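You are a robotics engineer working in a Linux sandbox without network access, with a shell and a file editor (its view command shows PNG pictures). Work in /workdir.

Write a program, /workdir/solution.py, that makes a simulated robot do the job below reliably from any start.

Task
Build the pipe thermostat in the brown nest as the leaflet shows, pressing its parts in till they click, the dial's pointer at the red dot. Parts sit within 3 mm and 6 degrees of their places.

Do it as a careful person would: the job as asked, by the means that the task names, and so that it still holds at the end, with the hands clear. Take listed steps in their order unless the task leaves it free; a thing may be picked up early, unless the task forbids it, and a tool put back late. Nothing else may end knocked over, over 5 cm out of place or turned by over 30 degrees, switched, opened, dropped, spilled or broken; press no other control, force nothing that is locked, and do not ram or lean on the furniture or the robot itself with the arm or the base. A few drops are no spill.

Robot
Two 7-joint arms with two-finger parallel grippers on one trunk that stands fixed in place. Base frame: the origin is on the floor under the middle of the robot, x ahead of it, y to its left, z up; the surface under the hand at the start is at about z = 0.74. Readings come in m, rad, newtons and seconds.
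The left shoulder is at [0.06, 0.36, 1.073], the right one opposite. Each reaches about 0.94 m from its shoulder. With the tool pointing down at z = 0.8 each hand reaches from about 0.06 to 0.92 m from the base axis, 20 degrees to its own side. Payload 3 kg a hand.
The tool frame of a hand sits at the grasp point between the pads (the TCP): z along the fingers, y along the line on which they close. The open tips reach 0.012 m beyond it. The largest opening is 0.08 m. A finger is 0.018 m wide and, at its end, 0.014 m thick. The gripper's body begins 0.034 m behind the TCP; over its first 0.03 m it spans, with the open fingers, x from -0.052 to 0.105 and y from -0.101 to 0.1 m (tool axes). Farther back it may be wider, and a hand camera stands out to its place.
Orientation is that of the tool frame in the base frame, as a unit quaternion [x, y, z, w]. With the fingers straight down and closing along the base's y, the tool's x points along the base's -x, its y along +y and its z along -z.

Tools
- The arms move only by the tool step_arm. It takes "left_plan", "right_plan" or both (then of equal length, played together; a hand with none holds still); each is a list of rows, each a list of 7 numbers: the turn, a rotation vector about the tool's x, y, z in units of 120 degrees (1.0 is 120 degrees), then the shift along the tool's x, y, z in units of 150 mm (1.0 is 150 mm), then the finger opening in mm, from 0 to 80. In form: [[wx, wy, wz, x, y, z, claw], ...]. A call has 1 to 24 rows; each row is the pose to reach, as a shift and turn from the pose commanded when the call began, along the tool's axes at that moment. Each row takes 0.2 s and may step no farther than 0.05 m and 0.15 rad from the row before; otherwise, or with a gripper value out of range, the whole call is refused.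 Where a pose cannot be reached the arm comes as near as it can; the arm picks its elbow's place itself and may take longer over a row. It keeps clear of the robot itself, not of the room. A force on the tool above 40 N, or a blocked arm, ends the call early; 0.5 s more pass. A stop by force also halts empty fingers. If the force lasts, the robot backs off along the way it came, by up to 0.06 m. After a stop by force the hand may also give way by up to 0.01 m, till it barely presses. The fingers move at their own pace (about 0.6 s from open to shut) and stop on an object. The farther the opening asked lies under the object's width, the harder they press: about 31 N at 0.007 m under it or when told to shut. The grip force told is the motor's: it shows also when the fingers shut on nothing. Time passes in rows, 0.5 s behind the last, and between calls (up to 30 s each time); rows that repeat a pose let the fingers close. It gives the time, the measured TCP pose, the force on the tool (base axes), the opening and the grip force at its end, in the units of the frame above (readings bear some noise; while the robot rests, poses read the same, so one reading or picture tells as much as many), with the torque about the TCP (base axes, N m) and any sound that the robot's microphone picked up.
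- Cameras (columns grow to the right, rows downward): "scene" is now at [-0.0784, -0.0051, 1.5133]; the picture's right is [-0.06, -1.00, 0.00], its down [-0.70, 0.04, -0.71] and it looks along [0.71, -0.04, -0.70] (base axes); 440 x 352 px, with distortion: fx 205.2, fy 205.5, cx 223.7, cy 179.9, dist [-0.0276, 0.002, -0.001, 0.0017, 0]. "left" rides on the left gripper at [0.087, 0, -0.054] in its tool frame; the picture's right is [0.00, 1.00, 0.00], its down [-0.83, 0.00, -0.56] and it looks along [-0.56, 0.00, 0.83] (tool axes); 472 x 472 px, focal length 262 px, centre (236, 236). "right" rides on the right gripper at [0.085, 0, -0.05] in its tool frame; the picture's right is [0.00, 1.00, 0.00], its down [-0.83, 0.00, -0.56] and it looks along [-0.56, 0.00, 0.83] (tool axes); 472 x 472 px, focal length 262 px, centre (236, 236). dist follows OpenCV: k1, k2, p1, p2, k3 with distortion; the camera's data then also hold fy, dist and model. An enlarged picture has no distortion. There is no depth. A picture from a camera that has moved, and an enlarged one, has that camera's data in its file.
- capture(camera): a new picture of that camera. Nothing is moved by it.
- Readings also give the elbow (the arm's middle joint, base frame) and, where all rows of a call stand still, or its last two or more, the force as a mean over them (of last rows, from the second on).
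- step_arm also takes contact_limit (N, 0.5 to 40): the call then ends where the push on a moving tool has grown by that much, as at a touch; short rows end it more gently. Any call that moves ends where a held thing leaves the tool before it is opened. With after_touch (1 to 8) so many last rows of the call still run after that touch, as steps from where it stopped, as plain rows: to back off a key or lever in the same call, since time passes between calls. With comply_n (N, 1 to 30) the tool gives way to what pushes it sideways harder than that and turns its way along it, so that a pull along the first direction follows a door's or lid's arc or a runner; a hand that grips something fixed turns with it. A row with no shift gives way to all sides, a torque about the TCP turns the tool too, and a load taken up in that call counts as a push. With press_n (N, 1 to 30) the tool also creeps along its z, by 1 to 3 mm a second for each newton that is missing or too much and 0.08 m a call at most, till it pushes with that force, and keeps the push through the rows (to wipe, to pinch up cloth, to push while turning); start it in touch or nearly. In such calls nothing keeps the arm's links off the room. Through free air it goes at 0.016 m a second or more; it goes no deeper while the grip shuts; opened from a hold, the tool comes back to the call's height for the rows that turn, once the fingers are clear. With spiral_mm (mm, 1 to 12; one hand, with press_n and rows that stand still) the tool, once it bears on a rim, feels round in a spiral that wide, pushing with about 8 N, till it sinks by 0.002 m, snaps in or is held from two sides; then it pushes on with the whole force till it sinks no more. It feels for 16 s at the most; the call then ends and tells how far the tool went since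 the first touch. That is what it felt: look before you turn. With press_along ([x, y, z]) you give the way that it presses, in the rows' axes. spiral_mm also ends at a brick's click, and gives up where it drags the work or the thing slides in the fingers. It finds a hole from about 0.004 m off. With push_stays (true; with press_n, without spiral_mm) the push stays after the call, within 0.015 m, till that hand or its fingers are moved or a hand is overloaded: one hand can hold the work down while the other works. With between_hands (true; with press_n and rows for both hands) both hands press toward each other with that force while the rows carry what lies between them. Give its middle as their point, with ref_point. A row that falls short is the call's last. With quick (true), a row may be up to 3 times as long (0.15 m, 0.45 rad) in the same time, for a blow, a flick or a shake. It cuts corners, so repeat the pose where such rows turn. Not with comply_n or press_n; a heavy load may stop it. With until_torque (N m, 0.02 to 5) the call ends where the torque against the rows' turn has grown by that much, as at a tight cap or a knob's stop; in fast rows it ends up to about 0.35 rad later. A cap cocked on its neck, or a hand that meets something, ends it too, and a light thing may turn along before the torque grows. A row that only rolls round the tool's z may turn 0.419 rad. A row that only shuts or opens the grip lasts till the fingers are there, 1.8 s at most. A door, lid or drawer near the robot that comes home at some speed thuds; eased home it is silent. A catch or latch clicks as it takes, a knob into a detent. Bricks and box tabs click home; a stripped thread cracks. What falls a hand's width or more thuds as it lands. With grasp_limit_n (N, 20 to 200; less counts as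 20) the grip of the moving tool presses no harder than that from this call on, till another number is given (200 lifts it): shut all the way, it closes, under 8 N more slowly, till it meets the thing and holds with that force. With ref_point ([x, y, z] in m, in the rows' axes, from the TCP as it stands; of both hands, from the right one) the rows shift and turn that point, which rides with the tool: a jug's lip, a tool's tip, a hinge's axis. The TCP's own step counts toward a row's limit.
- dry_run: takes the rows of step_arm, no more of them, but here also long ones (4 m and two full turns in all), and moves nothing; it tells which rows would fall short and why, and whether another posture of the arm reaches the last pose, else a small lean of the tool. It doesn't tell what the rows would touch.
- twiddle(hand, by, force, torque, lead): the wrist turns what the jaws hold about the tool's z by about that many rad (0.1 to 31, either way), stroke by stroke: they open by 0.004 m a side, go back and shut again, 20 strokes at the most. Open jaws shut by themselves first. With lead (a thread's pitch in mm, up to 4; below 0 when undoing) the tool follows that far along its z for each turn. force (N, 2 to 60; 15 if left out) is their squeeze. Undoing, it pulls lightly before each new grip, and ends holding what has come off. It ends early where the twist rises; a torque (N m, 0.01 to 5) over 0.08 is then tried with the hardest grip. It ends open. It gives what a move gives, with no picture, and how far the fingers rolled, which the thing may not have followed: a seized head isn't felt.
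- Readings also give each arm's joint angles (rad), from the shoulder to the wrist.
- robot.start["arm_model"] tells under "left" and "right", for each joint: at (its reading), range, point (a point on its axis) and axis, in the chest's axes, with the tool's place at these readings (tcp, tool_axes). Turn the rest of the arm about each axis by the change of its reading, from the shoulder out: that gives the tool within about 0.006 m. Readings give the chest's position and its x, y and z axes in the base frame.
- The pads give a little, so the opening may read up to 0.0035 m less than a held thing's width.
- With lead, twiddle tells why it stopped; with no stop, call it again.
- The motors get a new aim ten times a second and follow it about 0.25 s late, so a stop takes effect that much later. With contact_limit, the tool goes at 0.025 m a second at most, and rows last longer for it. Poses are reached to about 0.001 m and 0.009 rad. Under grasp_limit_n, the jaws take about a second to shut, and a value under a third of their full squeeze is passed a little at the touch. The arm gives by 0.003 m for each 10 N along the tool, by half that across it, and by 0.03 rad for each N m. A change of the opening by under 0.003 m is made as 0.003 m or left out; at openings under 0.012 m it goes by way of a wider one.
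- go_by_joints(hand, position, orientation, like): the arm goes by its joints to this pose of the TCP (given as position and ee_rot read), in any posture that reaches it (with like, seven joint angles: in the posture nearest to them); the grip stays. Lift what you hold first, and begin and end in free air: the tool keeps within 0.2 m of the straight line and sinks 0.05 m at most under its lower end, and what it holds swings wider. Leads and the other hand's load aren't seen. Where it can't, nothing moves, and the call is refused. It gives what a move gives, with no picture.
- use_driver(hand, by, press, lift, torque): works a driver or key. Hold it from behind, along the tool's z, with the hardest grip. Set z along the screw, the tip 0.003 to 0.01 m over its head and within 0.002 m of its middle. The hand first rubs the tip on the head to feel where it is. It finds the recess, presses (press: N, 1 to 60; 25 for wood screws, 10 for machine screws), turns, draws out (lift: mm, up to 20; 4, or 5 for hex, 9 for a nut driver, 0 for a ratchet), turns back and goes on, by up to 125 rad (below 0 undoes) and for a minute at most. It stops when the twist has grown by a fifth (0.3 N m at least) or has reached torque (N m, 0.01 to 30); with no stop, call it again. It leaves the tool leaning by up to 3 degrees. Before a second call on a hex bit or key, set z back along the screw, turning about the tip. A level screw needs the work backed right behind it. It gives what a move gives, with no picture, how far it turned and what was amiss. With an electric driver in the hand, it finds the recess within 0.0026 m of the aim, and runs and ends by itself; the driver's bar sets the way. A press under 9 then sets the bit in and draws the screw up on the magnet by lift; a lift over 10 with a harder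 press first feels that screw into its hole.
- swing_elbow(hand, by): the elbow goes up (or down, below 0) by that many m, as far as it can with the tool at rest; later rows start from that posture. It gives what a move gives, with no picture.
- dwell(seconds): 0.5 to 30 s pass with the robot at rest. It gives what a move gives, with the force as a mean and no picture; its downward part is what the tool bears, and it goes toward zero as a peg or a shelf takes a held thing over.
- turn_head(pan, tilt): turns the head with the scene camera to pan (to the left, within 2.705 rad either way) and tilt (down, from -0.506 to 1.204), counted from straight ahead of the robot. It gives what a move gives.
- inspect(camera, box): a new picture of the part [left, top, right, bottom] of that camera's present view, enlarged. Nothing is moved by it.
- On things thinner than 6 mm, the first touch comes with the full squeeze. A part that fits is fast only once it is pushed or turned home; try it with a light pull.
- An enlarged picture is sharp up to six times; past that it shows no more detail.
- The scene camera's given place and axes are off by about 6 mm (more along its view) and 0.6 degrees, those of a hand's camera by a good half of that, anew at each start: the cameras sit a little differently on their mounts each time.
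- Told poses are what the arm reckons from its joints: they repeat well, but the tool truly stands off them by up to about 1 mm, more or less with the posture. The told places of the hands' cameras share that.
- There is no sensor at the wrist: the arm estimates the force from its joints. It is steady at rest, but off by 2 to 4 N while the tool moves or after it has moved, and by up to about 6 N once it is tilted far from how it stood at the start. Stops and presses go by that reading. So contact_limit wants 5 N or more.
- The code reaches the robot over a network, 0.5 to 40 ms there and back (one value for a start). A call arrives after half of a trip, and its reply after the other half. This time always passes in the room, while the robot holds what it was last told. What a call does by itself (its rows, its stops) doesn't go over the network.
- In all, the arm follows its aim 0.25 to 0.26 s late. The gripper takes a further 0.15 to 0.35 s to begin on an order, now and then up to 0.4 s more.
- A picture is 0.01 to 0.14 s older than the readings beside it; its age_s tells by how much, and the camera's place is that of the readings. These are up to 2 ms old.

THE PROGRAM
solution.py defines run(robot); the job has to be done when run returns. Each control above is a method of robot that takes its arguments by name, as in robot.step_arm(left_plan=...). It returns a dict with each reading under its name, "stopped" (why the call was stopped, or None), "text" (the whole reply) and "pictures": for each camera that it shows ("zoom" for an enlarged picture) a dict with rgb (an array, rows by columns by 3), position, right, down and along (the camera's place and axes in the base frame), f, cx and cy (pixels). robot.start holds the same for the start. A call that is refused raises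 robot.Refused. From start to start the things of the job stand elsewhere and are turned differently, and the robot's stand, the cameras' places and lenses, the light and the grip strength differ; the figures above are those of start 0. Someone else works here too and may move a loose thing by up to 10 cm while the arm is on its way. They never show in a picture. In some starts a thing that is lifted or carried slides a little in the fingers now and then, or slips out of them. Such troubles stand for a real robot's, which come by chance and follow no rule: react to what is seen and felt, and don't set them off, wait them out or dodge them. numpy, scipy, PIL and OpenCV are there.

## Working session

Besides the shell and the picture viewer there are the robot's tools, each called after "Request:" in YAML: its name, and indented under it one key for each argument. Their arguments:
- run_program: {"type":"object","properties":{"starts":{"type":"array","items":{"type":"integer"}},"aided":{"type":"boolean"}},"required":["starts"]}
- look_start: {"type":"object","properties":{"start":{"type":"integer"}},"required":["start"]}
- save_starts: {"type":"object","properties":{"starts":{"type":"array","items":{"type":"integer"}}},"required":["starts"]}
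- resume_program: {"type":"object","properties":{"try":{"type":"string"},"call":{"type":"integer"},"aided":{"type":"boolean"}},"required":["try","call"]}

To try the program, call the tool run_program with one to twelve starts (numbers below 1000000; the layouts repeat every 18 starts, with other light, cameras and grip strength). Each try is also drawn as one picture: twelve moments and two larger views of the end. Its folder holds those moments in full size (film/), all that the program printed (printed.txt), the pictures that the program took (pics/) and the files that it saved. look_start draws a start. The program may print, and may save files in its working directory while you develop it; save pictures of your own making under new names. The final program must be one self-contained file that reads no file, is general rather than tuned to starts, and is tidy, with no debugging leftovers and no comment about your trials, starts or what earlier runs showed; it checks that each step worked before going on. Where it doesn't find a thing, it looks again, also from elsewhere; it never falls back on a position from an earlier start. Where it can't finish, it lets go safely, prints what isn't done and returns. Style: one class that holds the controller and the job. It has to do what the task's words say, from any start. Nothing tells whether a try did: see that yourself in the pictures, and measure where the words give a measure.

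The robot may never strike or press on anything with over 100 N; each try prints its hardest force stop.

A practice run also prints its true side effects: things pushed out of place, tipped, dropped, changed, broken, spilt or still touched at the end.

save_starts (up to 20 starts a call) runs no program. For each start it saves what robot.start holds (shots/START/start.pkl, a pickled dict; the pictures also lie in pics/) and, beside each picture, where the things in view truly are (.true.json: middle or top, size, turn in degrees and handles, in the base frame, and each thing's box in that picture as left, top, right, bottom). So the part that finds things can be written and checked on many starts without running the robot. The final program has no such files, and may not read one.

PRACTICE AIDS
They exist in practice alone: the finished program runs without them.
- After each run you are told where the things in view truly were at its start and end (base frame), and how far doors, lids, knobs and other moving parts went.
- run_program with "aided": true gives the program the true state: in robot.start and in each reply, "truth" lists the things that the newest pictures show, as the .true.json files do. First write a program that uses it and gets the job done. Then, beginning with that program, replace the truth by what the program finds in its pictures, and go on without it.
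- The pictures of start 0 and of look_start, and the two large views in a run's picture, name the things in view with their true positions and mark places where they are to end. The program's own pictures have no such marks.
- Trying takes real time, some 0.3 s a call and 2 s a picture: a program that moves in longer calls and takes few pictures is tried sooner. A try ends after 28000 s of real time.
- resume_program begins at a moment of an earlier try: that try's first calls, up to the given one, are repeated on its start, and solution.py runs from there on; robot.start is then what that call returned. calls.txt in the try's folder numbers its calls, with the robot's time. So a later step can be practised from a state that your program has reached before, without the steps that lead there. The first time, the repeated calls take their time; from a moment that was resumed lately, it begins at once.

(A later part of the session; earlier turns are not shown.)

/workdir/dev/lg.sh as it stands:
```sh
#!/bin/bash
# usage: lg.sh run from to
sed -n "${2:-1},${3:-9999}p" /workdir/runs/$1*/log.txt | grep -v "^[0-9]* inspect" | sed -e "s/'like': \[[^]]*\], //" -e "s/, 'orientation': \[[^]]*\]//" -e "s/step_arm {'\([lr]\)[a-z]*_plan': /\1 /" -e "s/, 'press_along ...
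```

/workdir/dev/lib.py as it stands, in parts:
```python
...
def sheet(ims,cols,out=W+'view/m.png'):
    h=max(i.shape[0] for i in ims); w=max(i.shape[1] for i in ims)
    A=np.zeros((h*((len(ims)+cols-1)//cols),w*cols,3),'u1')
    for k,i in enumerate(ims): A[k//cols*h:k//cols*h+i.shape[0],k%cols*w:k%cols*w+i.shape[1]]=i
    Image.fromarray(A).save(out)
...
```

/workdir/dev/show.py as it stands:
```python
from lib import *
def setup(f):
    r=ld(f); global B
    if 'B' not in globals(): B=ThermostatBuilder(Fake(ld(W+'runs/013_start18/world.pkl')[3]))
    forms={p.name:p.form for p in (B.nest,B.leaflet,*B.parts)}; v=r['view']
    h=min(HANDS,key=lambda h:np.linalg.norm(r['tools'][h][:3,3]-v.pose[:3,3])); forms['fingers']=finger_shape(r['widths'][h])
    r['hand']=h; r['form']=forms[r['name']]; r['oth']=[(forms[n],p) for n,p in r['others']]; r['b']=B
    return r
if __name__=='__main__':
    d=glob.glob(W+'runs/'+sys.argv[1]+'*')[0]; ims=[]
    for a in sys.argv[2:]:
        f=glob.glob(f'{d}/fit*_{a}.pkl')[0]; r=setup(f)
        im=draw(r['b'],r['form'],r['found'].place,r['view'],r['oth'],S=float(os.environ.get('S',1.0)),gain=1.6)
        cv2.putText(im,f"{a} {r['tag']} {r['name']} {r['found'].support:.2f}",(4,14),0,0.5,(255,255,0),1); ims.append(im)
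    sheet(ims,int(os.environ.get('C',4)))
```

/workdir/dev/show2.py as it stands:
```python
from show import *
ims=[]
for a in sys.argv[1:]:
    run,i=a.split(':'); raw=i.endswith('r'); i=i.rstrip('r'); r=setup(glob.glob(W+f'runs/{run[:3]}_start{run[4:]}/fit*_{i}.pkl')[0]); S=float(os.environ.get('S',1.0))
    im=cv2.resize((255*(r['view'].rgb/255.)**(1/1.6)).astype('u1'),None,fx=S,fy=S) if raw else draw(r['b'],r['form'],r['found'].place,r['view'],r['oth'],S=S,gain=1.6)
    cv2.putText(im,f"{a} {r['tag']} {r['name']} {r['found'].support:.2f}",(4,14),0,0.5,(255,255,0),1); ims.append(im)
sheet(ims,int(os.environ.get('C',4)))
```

Request:
resume_program:
  try: "022_start43"
  call: 264

```text
start 43: the program ran to its end; ended at 497 s after 81 calls; force stops 0; side effects: none; picture: runs/023_start43/film.png
truly, at the start (base frame, m): black base shell middle [0.814, 0.192, 0.748], turned 60.0 degrees; brown bimetal switch middle [0.848, 0.049, 0.754], turned 112.0 degrees; white terminal block middle [0.678, 0.189, 0.749], turned -123.0 degrees; orange pilot light middle [0.68, -0.075, 0.746], turned 122.0 degrees; black cable grommet middle [0.69, -0.007, 0.749], turned 151.0 degrees; cream cover middle [0.819, -0.381, 0.754], turned 155.0 degrees; black dial middle [0.69, -0.17, 0.747], turned -26.0 degrees
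truly, at the end (base frame, m): black base shell middle [0.77, -0.021, 0.758], turned -90.0 degrees; brown bimetal switch middle [0.77, 0.008, 0.775], turned -90.0 degrees; white terminal block middle [0.77, -0.048, 0.765], turned -90.0 degrees; orange pilot light middle [0.77, -0.026, 0.773], turned 90.0 degrees; black cable grommet middle [0.77, -0.071, 0.769], turned -90.0 degrees; cream cover middle [0.77, -0.016, 0.773], turned -90.0 degrees; black dial middle [0.77, 0.01, 0.795], turned -99.0 degrees; leaflet middle [1.031, 0.021, 0.873], turned -97.0 degrees
 -0.89, 0.12, -0.52, -10.24] F [-0.6, 1.7, 0.8] T [-0.22, -0.06, -0.07] w37.2
gripped 0.89 [-0.52, 0.18, -1.01, -0.12, -0.36, -9.95] F [-1.9, 1.1, 1.0] T [-0.04, -0.04, -0.12] w30.3
turned 6 0.89 [-0.45, 0.07, -0.95, -0.16, -0.29, -8.57] F [-1.1, 2.1, 0.5] T [-0.19, 0.04, -0.13] w30.3
opened 0.87 [-0.42, -0.11, -1.04, 0.04, -0.46, -4.34] F [-0.1, 1.8, 0.3] T [-0.22, 0.05, -0.1] w37.4
lifted 0.98 [-0.28, -0.03, -1.1, -0.19, -0.34, -5.73] F [-1.0, 1.2, 0.3] T [-0.17, -0.11, -0.22] w37.4
down 0.89 [-0.4, -0.05, -1.03, 0.11, -0.37, -8.58] F [-0.2, 0.7, 1.7] T [-0.13, 0.09, 0.09] w37.4
gripped 0.89 [-0.47, -0.17, -1.06, 0.06, -0.33, -8.7] F [0.2, 0.4, 1.2] T [-0.07, 0.19, 0.12] w30.6
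turned -6 0.88 [-0.6, -0.27, -1.05, 0.08, -0.43, -9.98] F [1.0, 1.8, 0.9] T [-0.15, 0.21, 0.07] w30.6
opened 0.85 [-0.48, -0.38, -0.99, -0.01, -0.51, -10.08] F [1.1, 1.6, 0.9] T [-0.14, 0.23, 0.03] w37.6
lifted 0.96 [-0.41, 0.02, -1.07, -0.05, -0.42, -11.72] F [-1.2, 1.4, -0.3] T [-0.1, -0.07, -0.07] w37.6
down 0.91 [-0.4, -0.07, -1.01, 0.1, -0.57, -10.27] F [-0.4, 0.4, 1.5] T [-0.13, 0.01, -0.02] w37.6
gripped 0.86 [-0.44, 0.41, -0.87, -0.32, -0.4, -9.62] F [-1.0, 0.4, 1.0] T [-0.06, 0.03, -0.03] w30.3
turned 3 0.90 [-0.49, 0.34, -0.88, -0.29, -0.36, -8.45] F [-1.7, 0.1, 0.7] T [-0.07, -0.08, -0.14] w30.3
opened 0.88 [-0.46, 0.13, -0.97, 0.03, -0.37, -6.19] F [-0.6, 0.3, 0.6] T [-0.07, -0.05, -0.09] w37.4
lifted 0.98 [-0.44, 0.22, -0.9, -0.1, -0.33, -8.23] F [-0.4, 1.5, -0.2] T [-0.27, -0.03, -0.1] w37.4
down 0.90 [-0.64, -0.05, -0.99, 0.12, -0.48, -7.8] F [0.0, 1.7, 1.4] T [-0.16, 0.05, 0.03] w37.4
gripped 0.90 [-0.74, -0.02, -1.07, 0.09, -0.35, -9.49] F [-0.2, 1.9, 1.6] T [-0.16, 0.06, 0.03] w30.4
turned 0 0.90 [-0.73, -0.02, -1.07, 0.1, -0.36, -9.52] F [-0.2, 1.9, 1.5] T [-0.16, 0.05, 0.02] w30.4
opened 0.89 [-0.61, -0.06, -0.98, 0.12, -0.52, -7.76] F [0.1, 1.7, 1.3] T [-0.16, 0.05, 0.03] w37.5
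lifted 0.97 [-0.3, 0.32, -1.24, 0.06, -0.41, -9.03] F [-0.5, 0.6, -0.1] T [-0.12, 0.2, 0.0] w37.5
down 0.90 [-0.34, 0.23, -1.1, 0.17, -0.51, -7.61] F [0.9, -0.2, 2.1] T [-0.17, 0.32, 0.14] w37.5
gripped 0.92 [-0.6, 0.23, -1.2, 0.1, -0.33, -10.24] F [1.2, -0.2, 2.4] T [-0.17, 0.32, 0.14] w30.4
turned 0 0.92 [-0.6, 0.14, -1.21, 0.09, -0.32, -10.09] F [1.2, -0.2, 2.5] T [-0.18, 0.32, 0.14] w30.4
opened 0.90 [-0.44, 0.11, -1.12, 0.13, -0.5, -7.72] F [0.9, -0.2, 2.1] T [-0.17, 0.32, 0.14] w37.5
lifted 0.97 [-0.32, 0.14, -1.1, 0.06, -0.44, -8.84] F [0.1, 2.2, -0.6] T [-0.17, 0.05, 0.05] w37.5
```

```bash
cd /workdir; head -8 runs/023_start43/printed.txt; W=200 dev/lg.sh 023_start43 1 60
```

```text
pressed 0.91 [-0.86, 0.33, -1.22, 0.14, -0.6, -10.21] F [-4.0, 0.4, 28.1] T [-0.15, -0.12, -0.1] w30.1
eased 0.88 [-0.87, 0.13, -1.13, 0.14, -0.61, -9.95] F [-0.9, 1.8, 0.1] T [-0.14, -0.14, -0.1] w30.1
opened 0.89 [-0.76, 0.18, -1.1, 0.07, -0.7, -10.27] F [-0.7, 1.5, -0.5] T [-0.17, -0.12, -0.09] w37.2
lifted 0.98 [-0.49, 0.24, -1.16, -0.07, -0.53, -12.01] F [0.4, 0.1, 0.0] T [-0.06, 0.1, -0.01] w37.2
down 0.88 [-0.37, 0.22, -0.89, 0.12, -0.52, -10.24] F [-0.6, 1.7, 0.8] T [-0.22, -0.06, -0.07] w37.2
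gripped 0.89 [-0.52, 0.18, -1.01, -0.12, -0.36, -9.95] F [-1.9, 1.1, 1.0] T [-0.04, -0.04, -0.12] w30.3
turned 6 0.89 [-0.45, 0.07, -0.95, -0.16, -0.29, -8.57] F [-1.1, 2.1, 0.5] T [-0.19, 0.04, -0.13] w30.3
opened 0.87 [-0.42, -0.11, -1.04, 0.04, -0.46, -4.34] F [-0.1, 1.8, 0.3] T [-0.22, 0.05, -0.1] w37.4
## plan dial right w31 tilt -10 yaw 139 seat {}
1 r 5 [0, 0, 0, 0, 0, 0, 37.4]} -> t412.9 [770.8, -14.9, 832.9] F[-0.4, 1.7, -0.2] w37.5 g0 
2 r go [0.692, -0.171, 0.805]} -> t415.2 [692.1, -171.6, 806.0] F[0.6, 1.8, -1.6] w37.5 g0 
## fit003_0 look_again dial s0.89 n201 [-0.43, 0.97, -0.12, 0, -0.04, 0.88]
4 r 4 [-0.1, 0, -0.9, 1.7, -0.5, 15.1, 37.4]} -> t416.6 [691.8, -170.4, 790.1] F[0.2, 1.4, 3.2] w37.5 g0 
5 r 9 [0, 0, 0, 6.0, 0, 34.5, 37.4], contact_limit: 8} -> t418.9 [691.2, -170.3, 755.0] F[0.1, 0.7, -0.9] w37.5 g0 
6 r 5 [0, 0, 0, 0, 0, 0, 0.0]} -> t420.6 [691.3, -170.3, 755.1] F[-0.2, 0.9, -1.3] w30.9 g38 
7 r 7 [0, 0, 0, -8.6, 0, -49.3, 0.0]} -> t422.5 [691.2, -170.5, 805.1] F[-0.8, 1.2, 0.7] w30.9 g38 
## fit008_1 refit_load dial s0.94 n162 [-0.38, 0.06, -0.33, 0.09, 0.1, -0.19]
## dest seat
9 r go [0.77, 0.01, 0.853]} -> t425.4 [770.6, 9.8, 852.7] F[-0.1, 0.6, -0.4] w30.1 g38 
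## fit010_2 refit_load dial s0.81 n158 [-0.26, -0.02, 0.31, -0.11, -1.47, 0.11]
## slid? True best 0.83 [-0.08, -0.03, 0.32, -0.11, -1.47, 0.11]
## fit011_3 refit_work nest s0.97 n179 [0.06, -0.36, 0.29, -0.02, 0.07, 0.5]
## fit011_4 refit_work cover s0.97 n167 [0.53, 0.24, 0.06, 0.01, 0, 0.01]
12 r 10 [0, 1.5, -0.5, 5.3, -0.2, 27.8, 0.0], contact_limit: 8} -> t428.8 [770.4, 9.9, 824.0] F[0.5, 0.6, 0.2] w30.1 g38 
## fit013_5 refit_load dial s0.80 n159 [-0.09, 0.01, 0.05, -0.02, -0.07, 0.06]
## fit014_6 refit_work nest s1.00 n96 [-0.01, -1.47, 0.5, 0.28, 0.06, -0.71]
## fit014_7 refit_work cover s0.77 n138 [-0.01, 0.82, 0.05, -0.01, 0, 0.28]
15 r 4 [0, -0.2, 0.4, 2.7, 0, 9.1, 0.0], contact_limit: 8} -> t430.4 [770.5, 8.5, 815.5] F[0.5, 1.0, 0.2] w30.1 g38 
16 r 9 [0, 0, 0, 2.0, 0, 12.8, 0.0], contact_limit: 6} -> t432.7 [769.9, 9.3, 803.8] F[-1.2, 3.7, 3.7] w30.1 g38 
17 r 12 [0, 0, 0, 0, 0, 0, 0.0], press_n: 28, comply_n: 3} -> t435.6 [770.3, 9.8, 802.4] F[-4.0, 0.4, 28.1] w30.1 g39 heard: snap
## pressed dial True click part in frame [-1.38, 0.53, -1.62, 0.86, 0.58, 0.09]
19 r go [0.77, 0.01, 0.802]} -> t436.5 [770.1, 9.8, 802.5] F[-0.9, 1.8, 0.1] w30.1 g38 
21 r 5 [0, 0, 0, 0, 0, 0, 37.4]} -> t438.5 [770.2, 9.8, 802.5] F[-0.7, 1.5, -0.5] w37.2 g0 
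23 r 7 [0, 0, 0, -8.5, -0.6, -49.3, 37.4]} -> t440.6 [769.9, 9.7, 852.7] F[0.4, 0.1, 0.0] w37.2 g0 
## fit025_8 refit_work nest s0.94 n192 [-0.21, 1.27, -0.03, -0.19, 0.02, 0.18]
## fit025_9 refit_work cover s0.97 n126 [0.42, -0.23, 0, 0, 0, 0.01]
## fit026_10 seated dial s0.98 n180 [0.01, 0.26, -0.72, -0.23, 0.21, -11.22]
27 r 13 [0.1, 0.2, 0.1, 8.0, 0.4, 49.5, 37.4], contact_limit: 8} -> t444.1 [770.8, 10.4, 802.7] F[-0.6, 1.7, 0.8] w37.2 g0 
29 r 5 [0, 0, 0, 0, 0, 0, 0.0]} -> t446.2 [770.6, 10.2, 801.7] F[-1.9, 1.1, 1.0] w30.3 g38 
31 r 2 [-1.0, -0.1, -5.9, 0, -0.1, 0, 0.0]} -> t447.4 [770.6, 10, 801.8] F[-1.1, 2.1, 0.5] w30.3 g38 
33 r go [0.771, 0.01, 0.802]} -> t448.3 [770.5, 10.1, 801.7] F[-0.4, 1.4, 0.5] w30.3 g38 
34 r 5 [0, 0, 0, 0, 0, 0, 37.4]} -> t450.0 [770.5, 10.1, 801.7] F[-0.1, 1.8, 0.3] w37.4 g0 
36 r 7 [0, 0, 0, -8.5, -0.5, -49.3, 37.4]} -> t452.1 [770.1, 10.2, 851.4] F[-1.0, 1.2, 0.3] w37.4 g0 
38 r 13 [1.1, 0.2, 5.6, 8.2, 0.6, 48.9, 37.4], contact_limit: 8} -> t455.4 [770.3, 10.1, 801.6] F[-0.2, 0.7, 1.7] w37.4 g0 
40 r 5 [0, 0, 0, 0, 0, 0, 0.0]} -> t457.6 [770.2, 10.1, 801.6] F[0.2, 0.4, 1.2] w30.6 g38 
42 r 2 [1.0, 0.1, 5.9, 0, 0.1, 0, 0.0]} -> t458.7 [770, 10.3, 801.6] F[1.0, 1.8, 0.9] w30.6 g38 
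44 r go [0.77, 0.01, 0.802]} -> t459.6 [770, 10.3, 801.6] F[1.2, 1.7, 0.9] w30.6 g38 
45 r 5 [0, 0, 0, 0, 0, 0, 37.4]} -> t461.5 [770, 10.3, 801.6] F[1.1, 1.6, 0.9] w37.6 g0 
```

```bash
cd /workdir/dev; S=1.3 C=3 python show2.py 023_43:0 023_43:1 023_43:5 023_43:10 022_43:92 022_43:96
```

```text
(no output)
```

View /workdir/view/m.png

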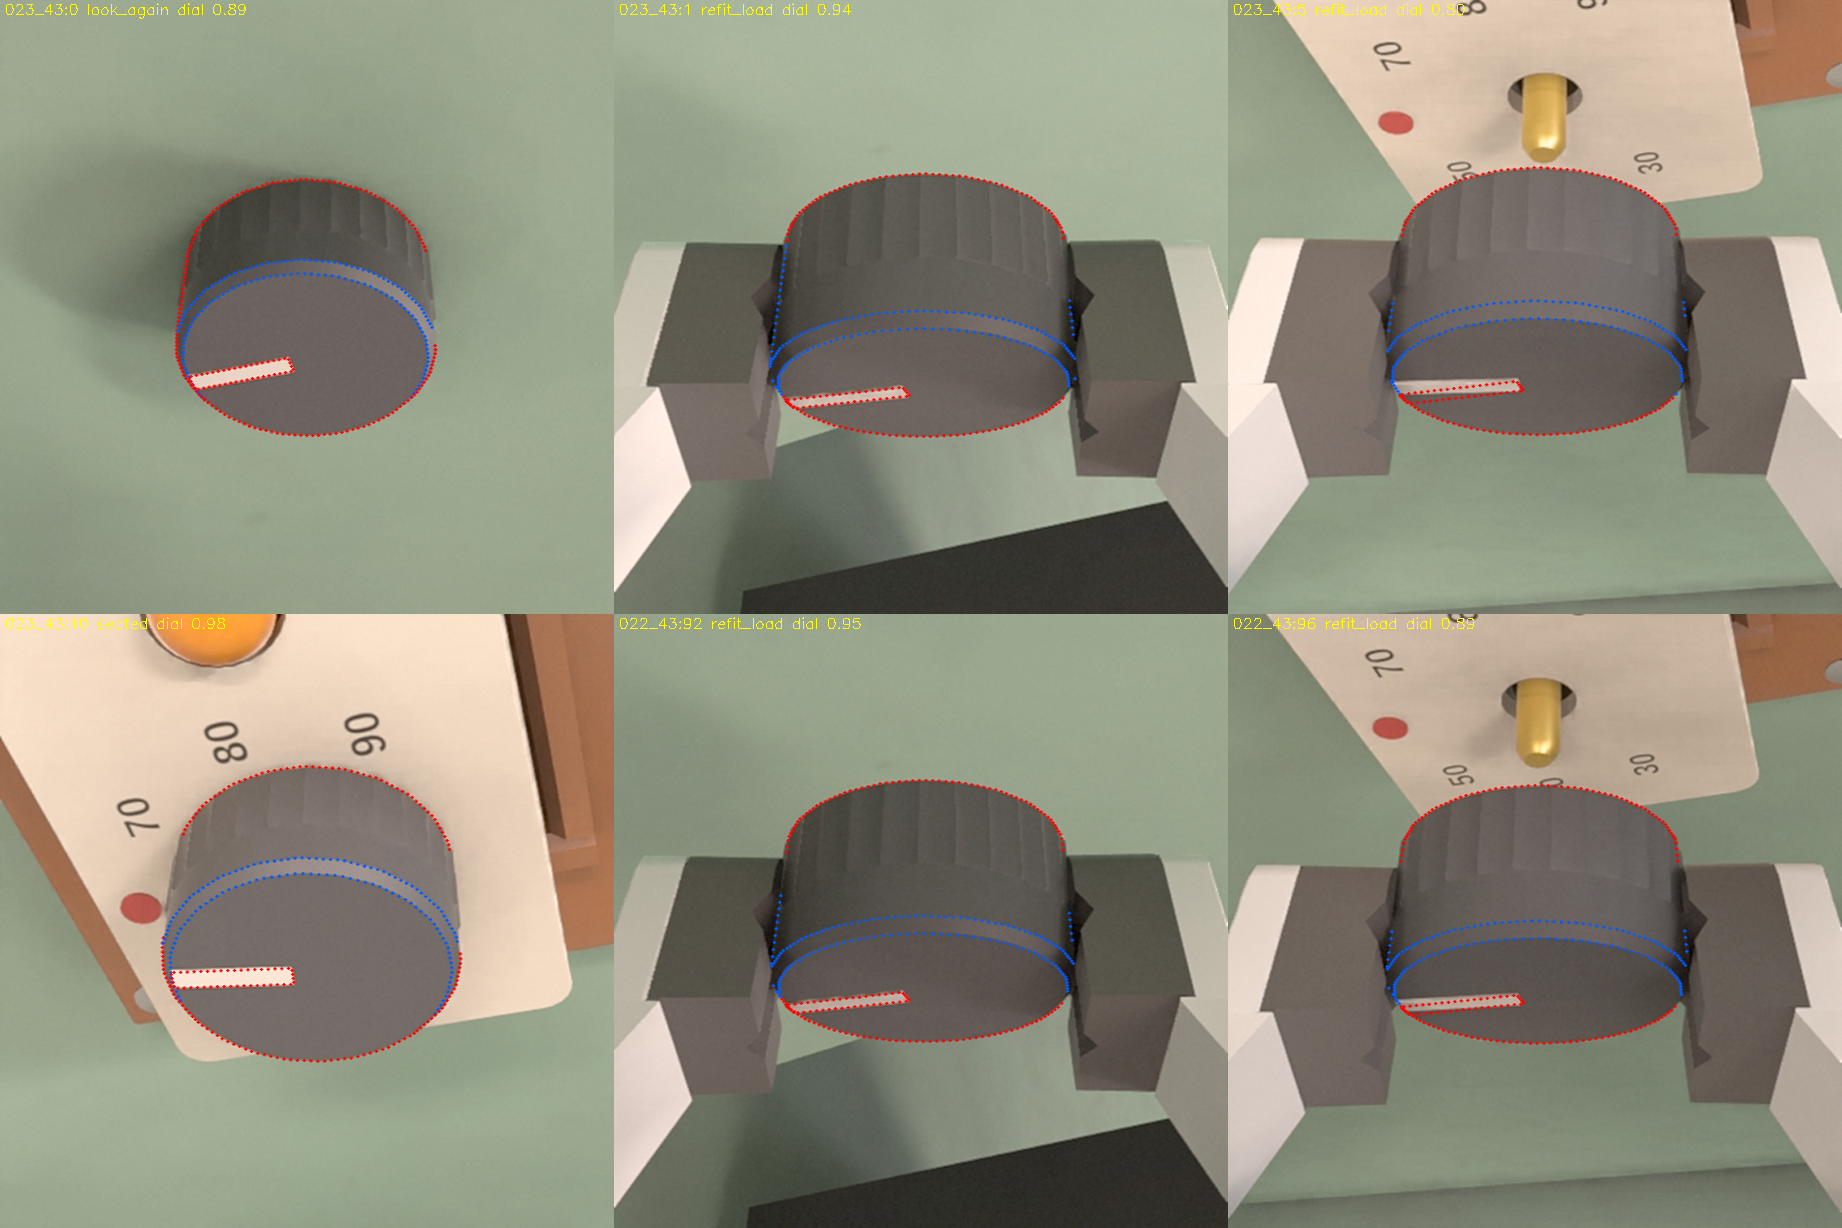

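```bash
cd /workdir; W=150 dev/lg.sh 022_start41 96 140 | grep -v "^[0-9]* [lr] 5 "; W=150 dev/lg.sh 022_start44 440 480 | grep -v "^[0-9]* [lr] 5 "; ls runs/022_start41/pics | tail -40 | grep png | tr '\n' ' ';  ls runs/022_start44/pics | tail -40 | grep png | tr '\n' ' '
```

```text
## dest seat
59 l go [0.804, 0.201, 0.818]} -> t88.5 [803.5, 201.0, 818.2] F[-1.3, 1.5, -1.6] w44.0 g40 
60 l go [0.77, 0.084, 0.824]} -> t90.6 [793.0, 153.4, 821.3] F[-1.2, 0.3, 1.5] w17.3 g0 stopped (left hand): the held thing left the tool; the command
## TRAVEL FAILED left [770.15, 84.29, 824.27, 127.16, -127.03, -0.06]
61 l 7 [0, 0, 0, 0, -0.2, -50, 0.0]} -> t92.5 [793.0, 155.0, 870.5] F[-0.8, 1.5, 1.0] w0.0 g30 
62 l go [0.69, 0.3, 1.03]} -> t94.3 [689.7, 300.5, 1029.2] F[-1.8, 1.1, 1.6] w0.0 g30 
64 capture {camera: left}  taken
## rec base shell [0.786 0.187 0.75 ] 0.026 0.23
66 l go [0.4, 0.36, 1.0]} -> t99.7 [400.2, 360.3, 999.9] F[-1.8, -0.4, 0.9] w14.0 g0 
67 r go [0.69, 0, 1.03]} -> t103.0 [690.3, 0.5, 1029.9] F[-1.4, 0.5, -0.9] w14.3 g0 
68 capture {camera: right}  taken
## rec base shell [0.79  0.186 0.75 ] 0.024 0.27
70 r go [0.69, -0.3, 1.03]} -> t105.9 [689.5, -300.3, 1029.9] F[-0.8, 0.2, 0.6] w14.3 g0 
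71 capture {camera: right}  taken
## rec base shell [ 0.692 -0.468  0.75 ] 0.07 0.05
## rec base shell [ 0.698 -0.536  0.75 ] 0.07 0.24
## rec base shell [ 0.729 -0.58   0.75 ] 0.034 0.13
75 r go [0.4, -0.36, 1.0]} -> t110.6 [399.7, -360, 1000.3] F[0.1, 2.0, -0.3] w14.3 g0 
76 l go [0.74, 0.14, 1.04]} -> t113.8 [739.9, 140.2, 1040.0] F[-1.0, 1.6, 0.7] w14.0 g0 
77 capture {camera: left}  taken
## rec base shell [0.786 0.188 0.75 ] 0.024 0.24
79 l go [0.62, 0, 0.94]} -> t116.3 [619.9, 0.1, 940.5] F[0.3, 1.4, 1.3] w14.0 g0 
80 capture {camera: left}  taken
## rec base shell [0.791 0.189 0.75 ] 0.028 0.21
82 l go [0.66, 0.34, 0.98]} -> t119.0 [659.5, 340.8, 980.4] F[-1.7, 0.2, 1.6] w14.0 g0 
83 capture {camera: left}  taken
## rec base shell [0.788 0.186 0.75 ] 0.029 0.29
85 l go [0.4, 0.36, 1.0]} -> t122.3 [399.6, 360, 999.8] F[-2.5, 0.6, 2.4] w14.0 g0 
86 r go [0.74, -0.16, 1.04]} -> t125.5 [739.8, -159.9, 1039.9] F[-1.4, 0.2, 1.3] w14.3 g0 
87 capture {camera: right}  taken
## rec base shell [ 0.747 -0.445  0.75 ] 0.012 0.08
89 r go [0.66, -0.42, 1.0]} -> t128.1 [659.8, -420.3, 1000.5] F[0, 0.5, 1.2] w14.3 g0 
90 capture {camera: right}  taken
## rec base shell [ 0.697 -0.559  0.75 ] 0.074 0.07
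## dest seat
292 r go [0.769, 0.01, 0.853]} -> t462.3 [793.8, -109.6, 835.5] F[-1.1, 2.3, 0.9] w0.0 g31 stopped (right hand): the held thing left the tool; the com
## TRAVEL FAILED right [769.34, 10.31, 853.26, -84.45, 148.72, 8.32]
293 r 7 [0, 0, 0, -9.2, 0.4, -49.1, 0.0]} -> t464.2 [794.5, -114.9, 884.1] F[0, 1.4, -0.5] w0.0 g31 
294 r go [0.69, 0, 1.03]} -> t467.6 [689.5, 0.2, 1030.6] F[-1.3, 1.4, -1.6] w0.0 g31 
296 capture {camera: right}  taken
## rec dial [ 0.791 -0.125  0.75 ] 0.011 0.26
298 r go [0.69, -0.3, 1.03]} -> t471.4 [689.5, -300.1, 1030.3] F[-0.9, 2.6, 0.7] w14.0 g0 
299 capture {camera: right}  taken
## rec dial [ 0.727 -0.589  0.75 ] 0.054 0.37
## rec dial [ 0.794 -0.122  0.75 ] 0.011 0.21
## rec dial [ 0.785 -0.63   0.75 ] 0.012 0.24
303 r go [0.4, -0.36, 1.0]} -> t475.0 [399.8, -359.9, 999.8] F[-1.2, 1.2, 0.3] w14.0 g0 
304 l go [0.69, 0.3, 1.03]} -> t477.5 [689.9, 299.8, 1030.1] F[-0.9, -0.7, -0.2] w17.6 g0 
306 capture {camera: left}  taken
## rec dial [0.935 0.202 0.75 ] 0.022 0.11
308 l go [0.4, 0.36, 1.0]} -> t482.2 [399.6, 360.5, 1000.1] F[-0.7, -2.0, -1.0] w13.6 g0 
309 r go [0.74, -0.16, 1.04]} -> t485.5 [740.2, -160.2, 1040.2] F[-3.3, -0.1, -1.2] w14.0 g0 
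310 capture {camera: right}  taken
## rec dial [ 0.792 -0.122  0.75 ] 0.008 0.17
312 r go [0.4, -0.36, 1.0]} -> t489.3 [399.6, -359.7, 999.8] F[-0.4, -0.5, 1.1] w14.0 g0 
313 l go [0.62, 0, 0.94]} -> t491.9 [619.6, 0.2, 940.4] F[-0.2, -1.1, 0.1] w13.6 g0 
314 capture {camera: left}  taken
## rec dial [ 0.797 -0.127  0.75 ] 0.017 0.29
316 l go [0.74, 0.14, 1.04]} -> t493.9 [739.8, 140.4, 1040.3] F[-1.2, -0.5, -0.5] w13.6 g0 
317 capture {camera: left}  taken
## rec dial [ 0.792 -0.131  0.75 ] 0.012 0.27
319 l go [0.4, 0.36, 1.0]} -> t497.8 [399.8, 360.4, 1000.0] F[-0.9, -1.1, -0.5] w13.6 g0 
320 r go [0.66, -0.42, 1.0]} -> t500.0 [660.1, -420.2, 1000.2] F[-1.5, -0.1, -2.1] w14.0 g0 
321 capture {camera: right}  taken
322 r go [0.4, -0.36, 1.0]} -> t502.6 [399.8, -360.2, 1000.2] F[-1.6, 0.7, 1.0] w14.0 g0 
080_zoom.png 084_right.png 085_zoom.png 088_right.png 089_zoom.png 090_zoom.png 091_zoom.png 095_left.png 096_zoom.png 098_left.png 099_zoom.png 101_left.png 102_zoom.png 106_right.png 107_zoom.png 109_right.png 110_zoom.png 111_zoom.png 113_zoom.png 114_zoom.png 324_zoom.png 327_zoom.png 332_zoom.png 338_right.png 339_zoom.png 341_right.png 342_zoom.png 343_zoom.png 344_zoom.png 348_left.png 349_zoom.png 352_right.png 353_zoom.png 356_left.png 357_zoom.png 360_left.png 361_zoom.png 364_right.png 367_left.png 368_zoom.png 
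```

```bash
cd /workdir/dev; cat > pv.py <<'EOF'
from lib import *
ims=[]
for a in sys.argv[1:]:
    run,i=a.split(':'); f=glob.glob(W+f'runs/{run[:3]}_start{run[4:]}/pics/{int(i):03d}_*.png')[0]
    im=np.array(Image.open(f).convert('RGB')); S=float(os.environ.get('S',1.0)); im=cv2.resize((255*(im/255.)**(1/1.4)).astype('u1'),None,fx=S,fy=S)
    cv2.putText(im,a,(4,14),0,0.5,(255,255,0),1); ims.append(im)
sheet(ims,int(os.environ.get('C',4)))
EOF
python pv.py 022_41:84 022_41:85 022_41:99 022_41:102 022_44:338 022_44:339 022_44:353 022_44:357
```

```text
(no output)
```

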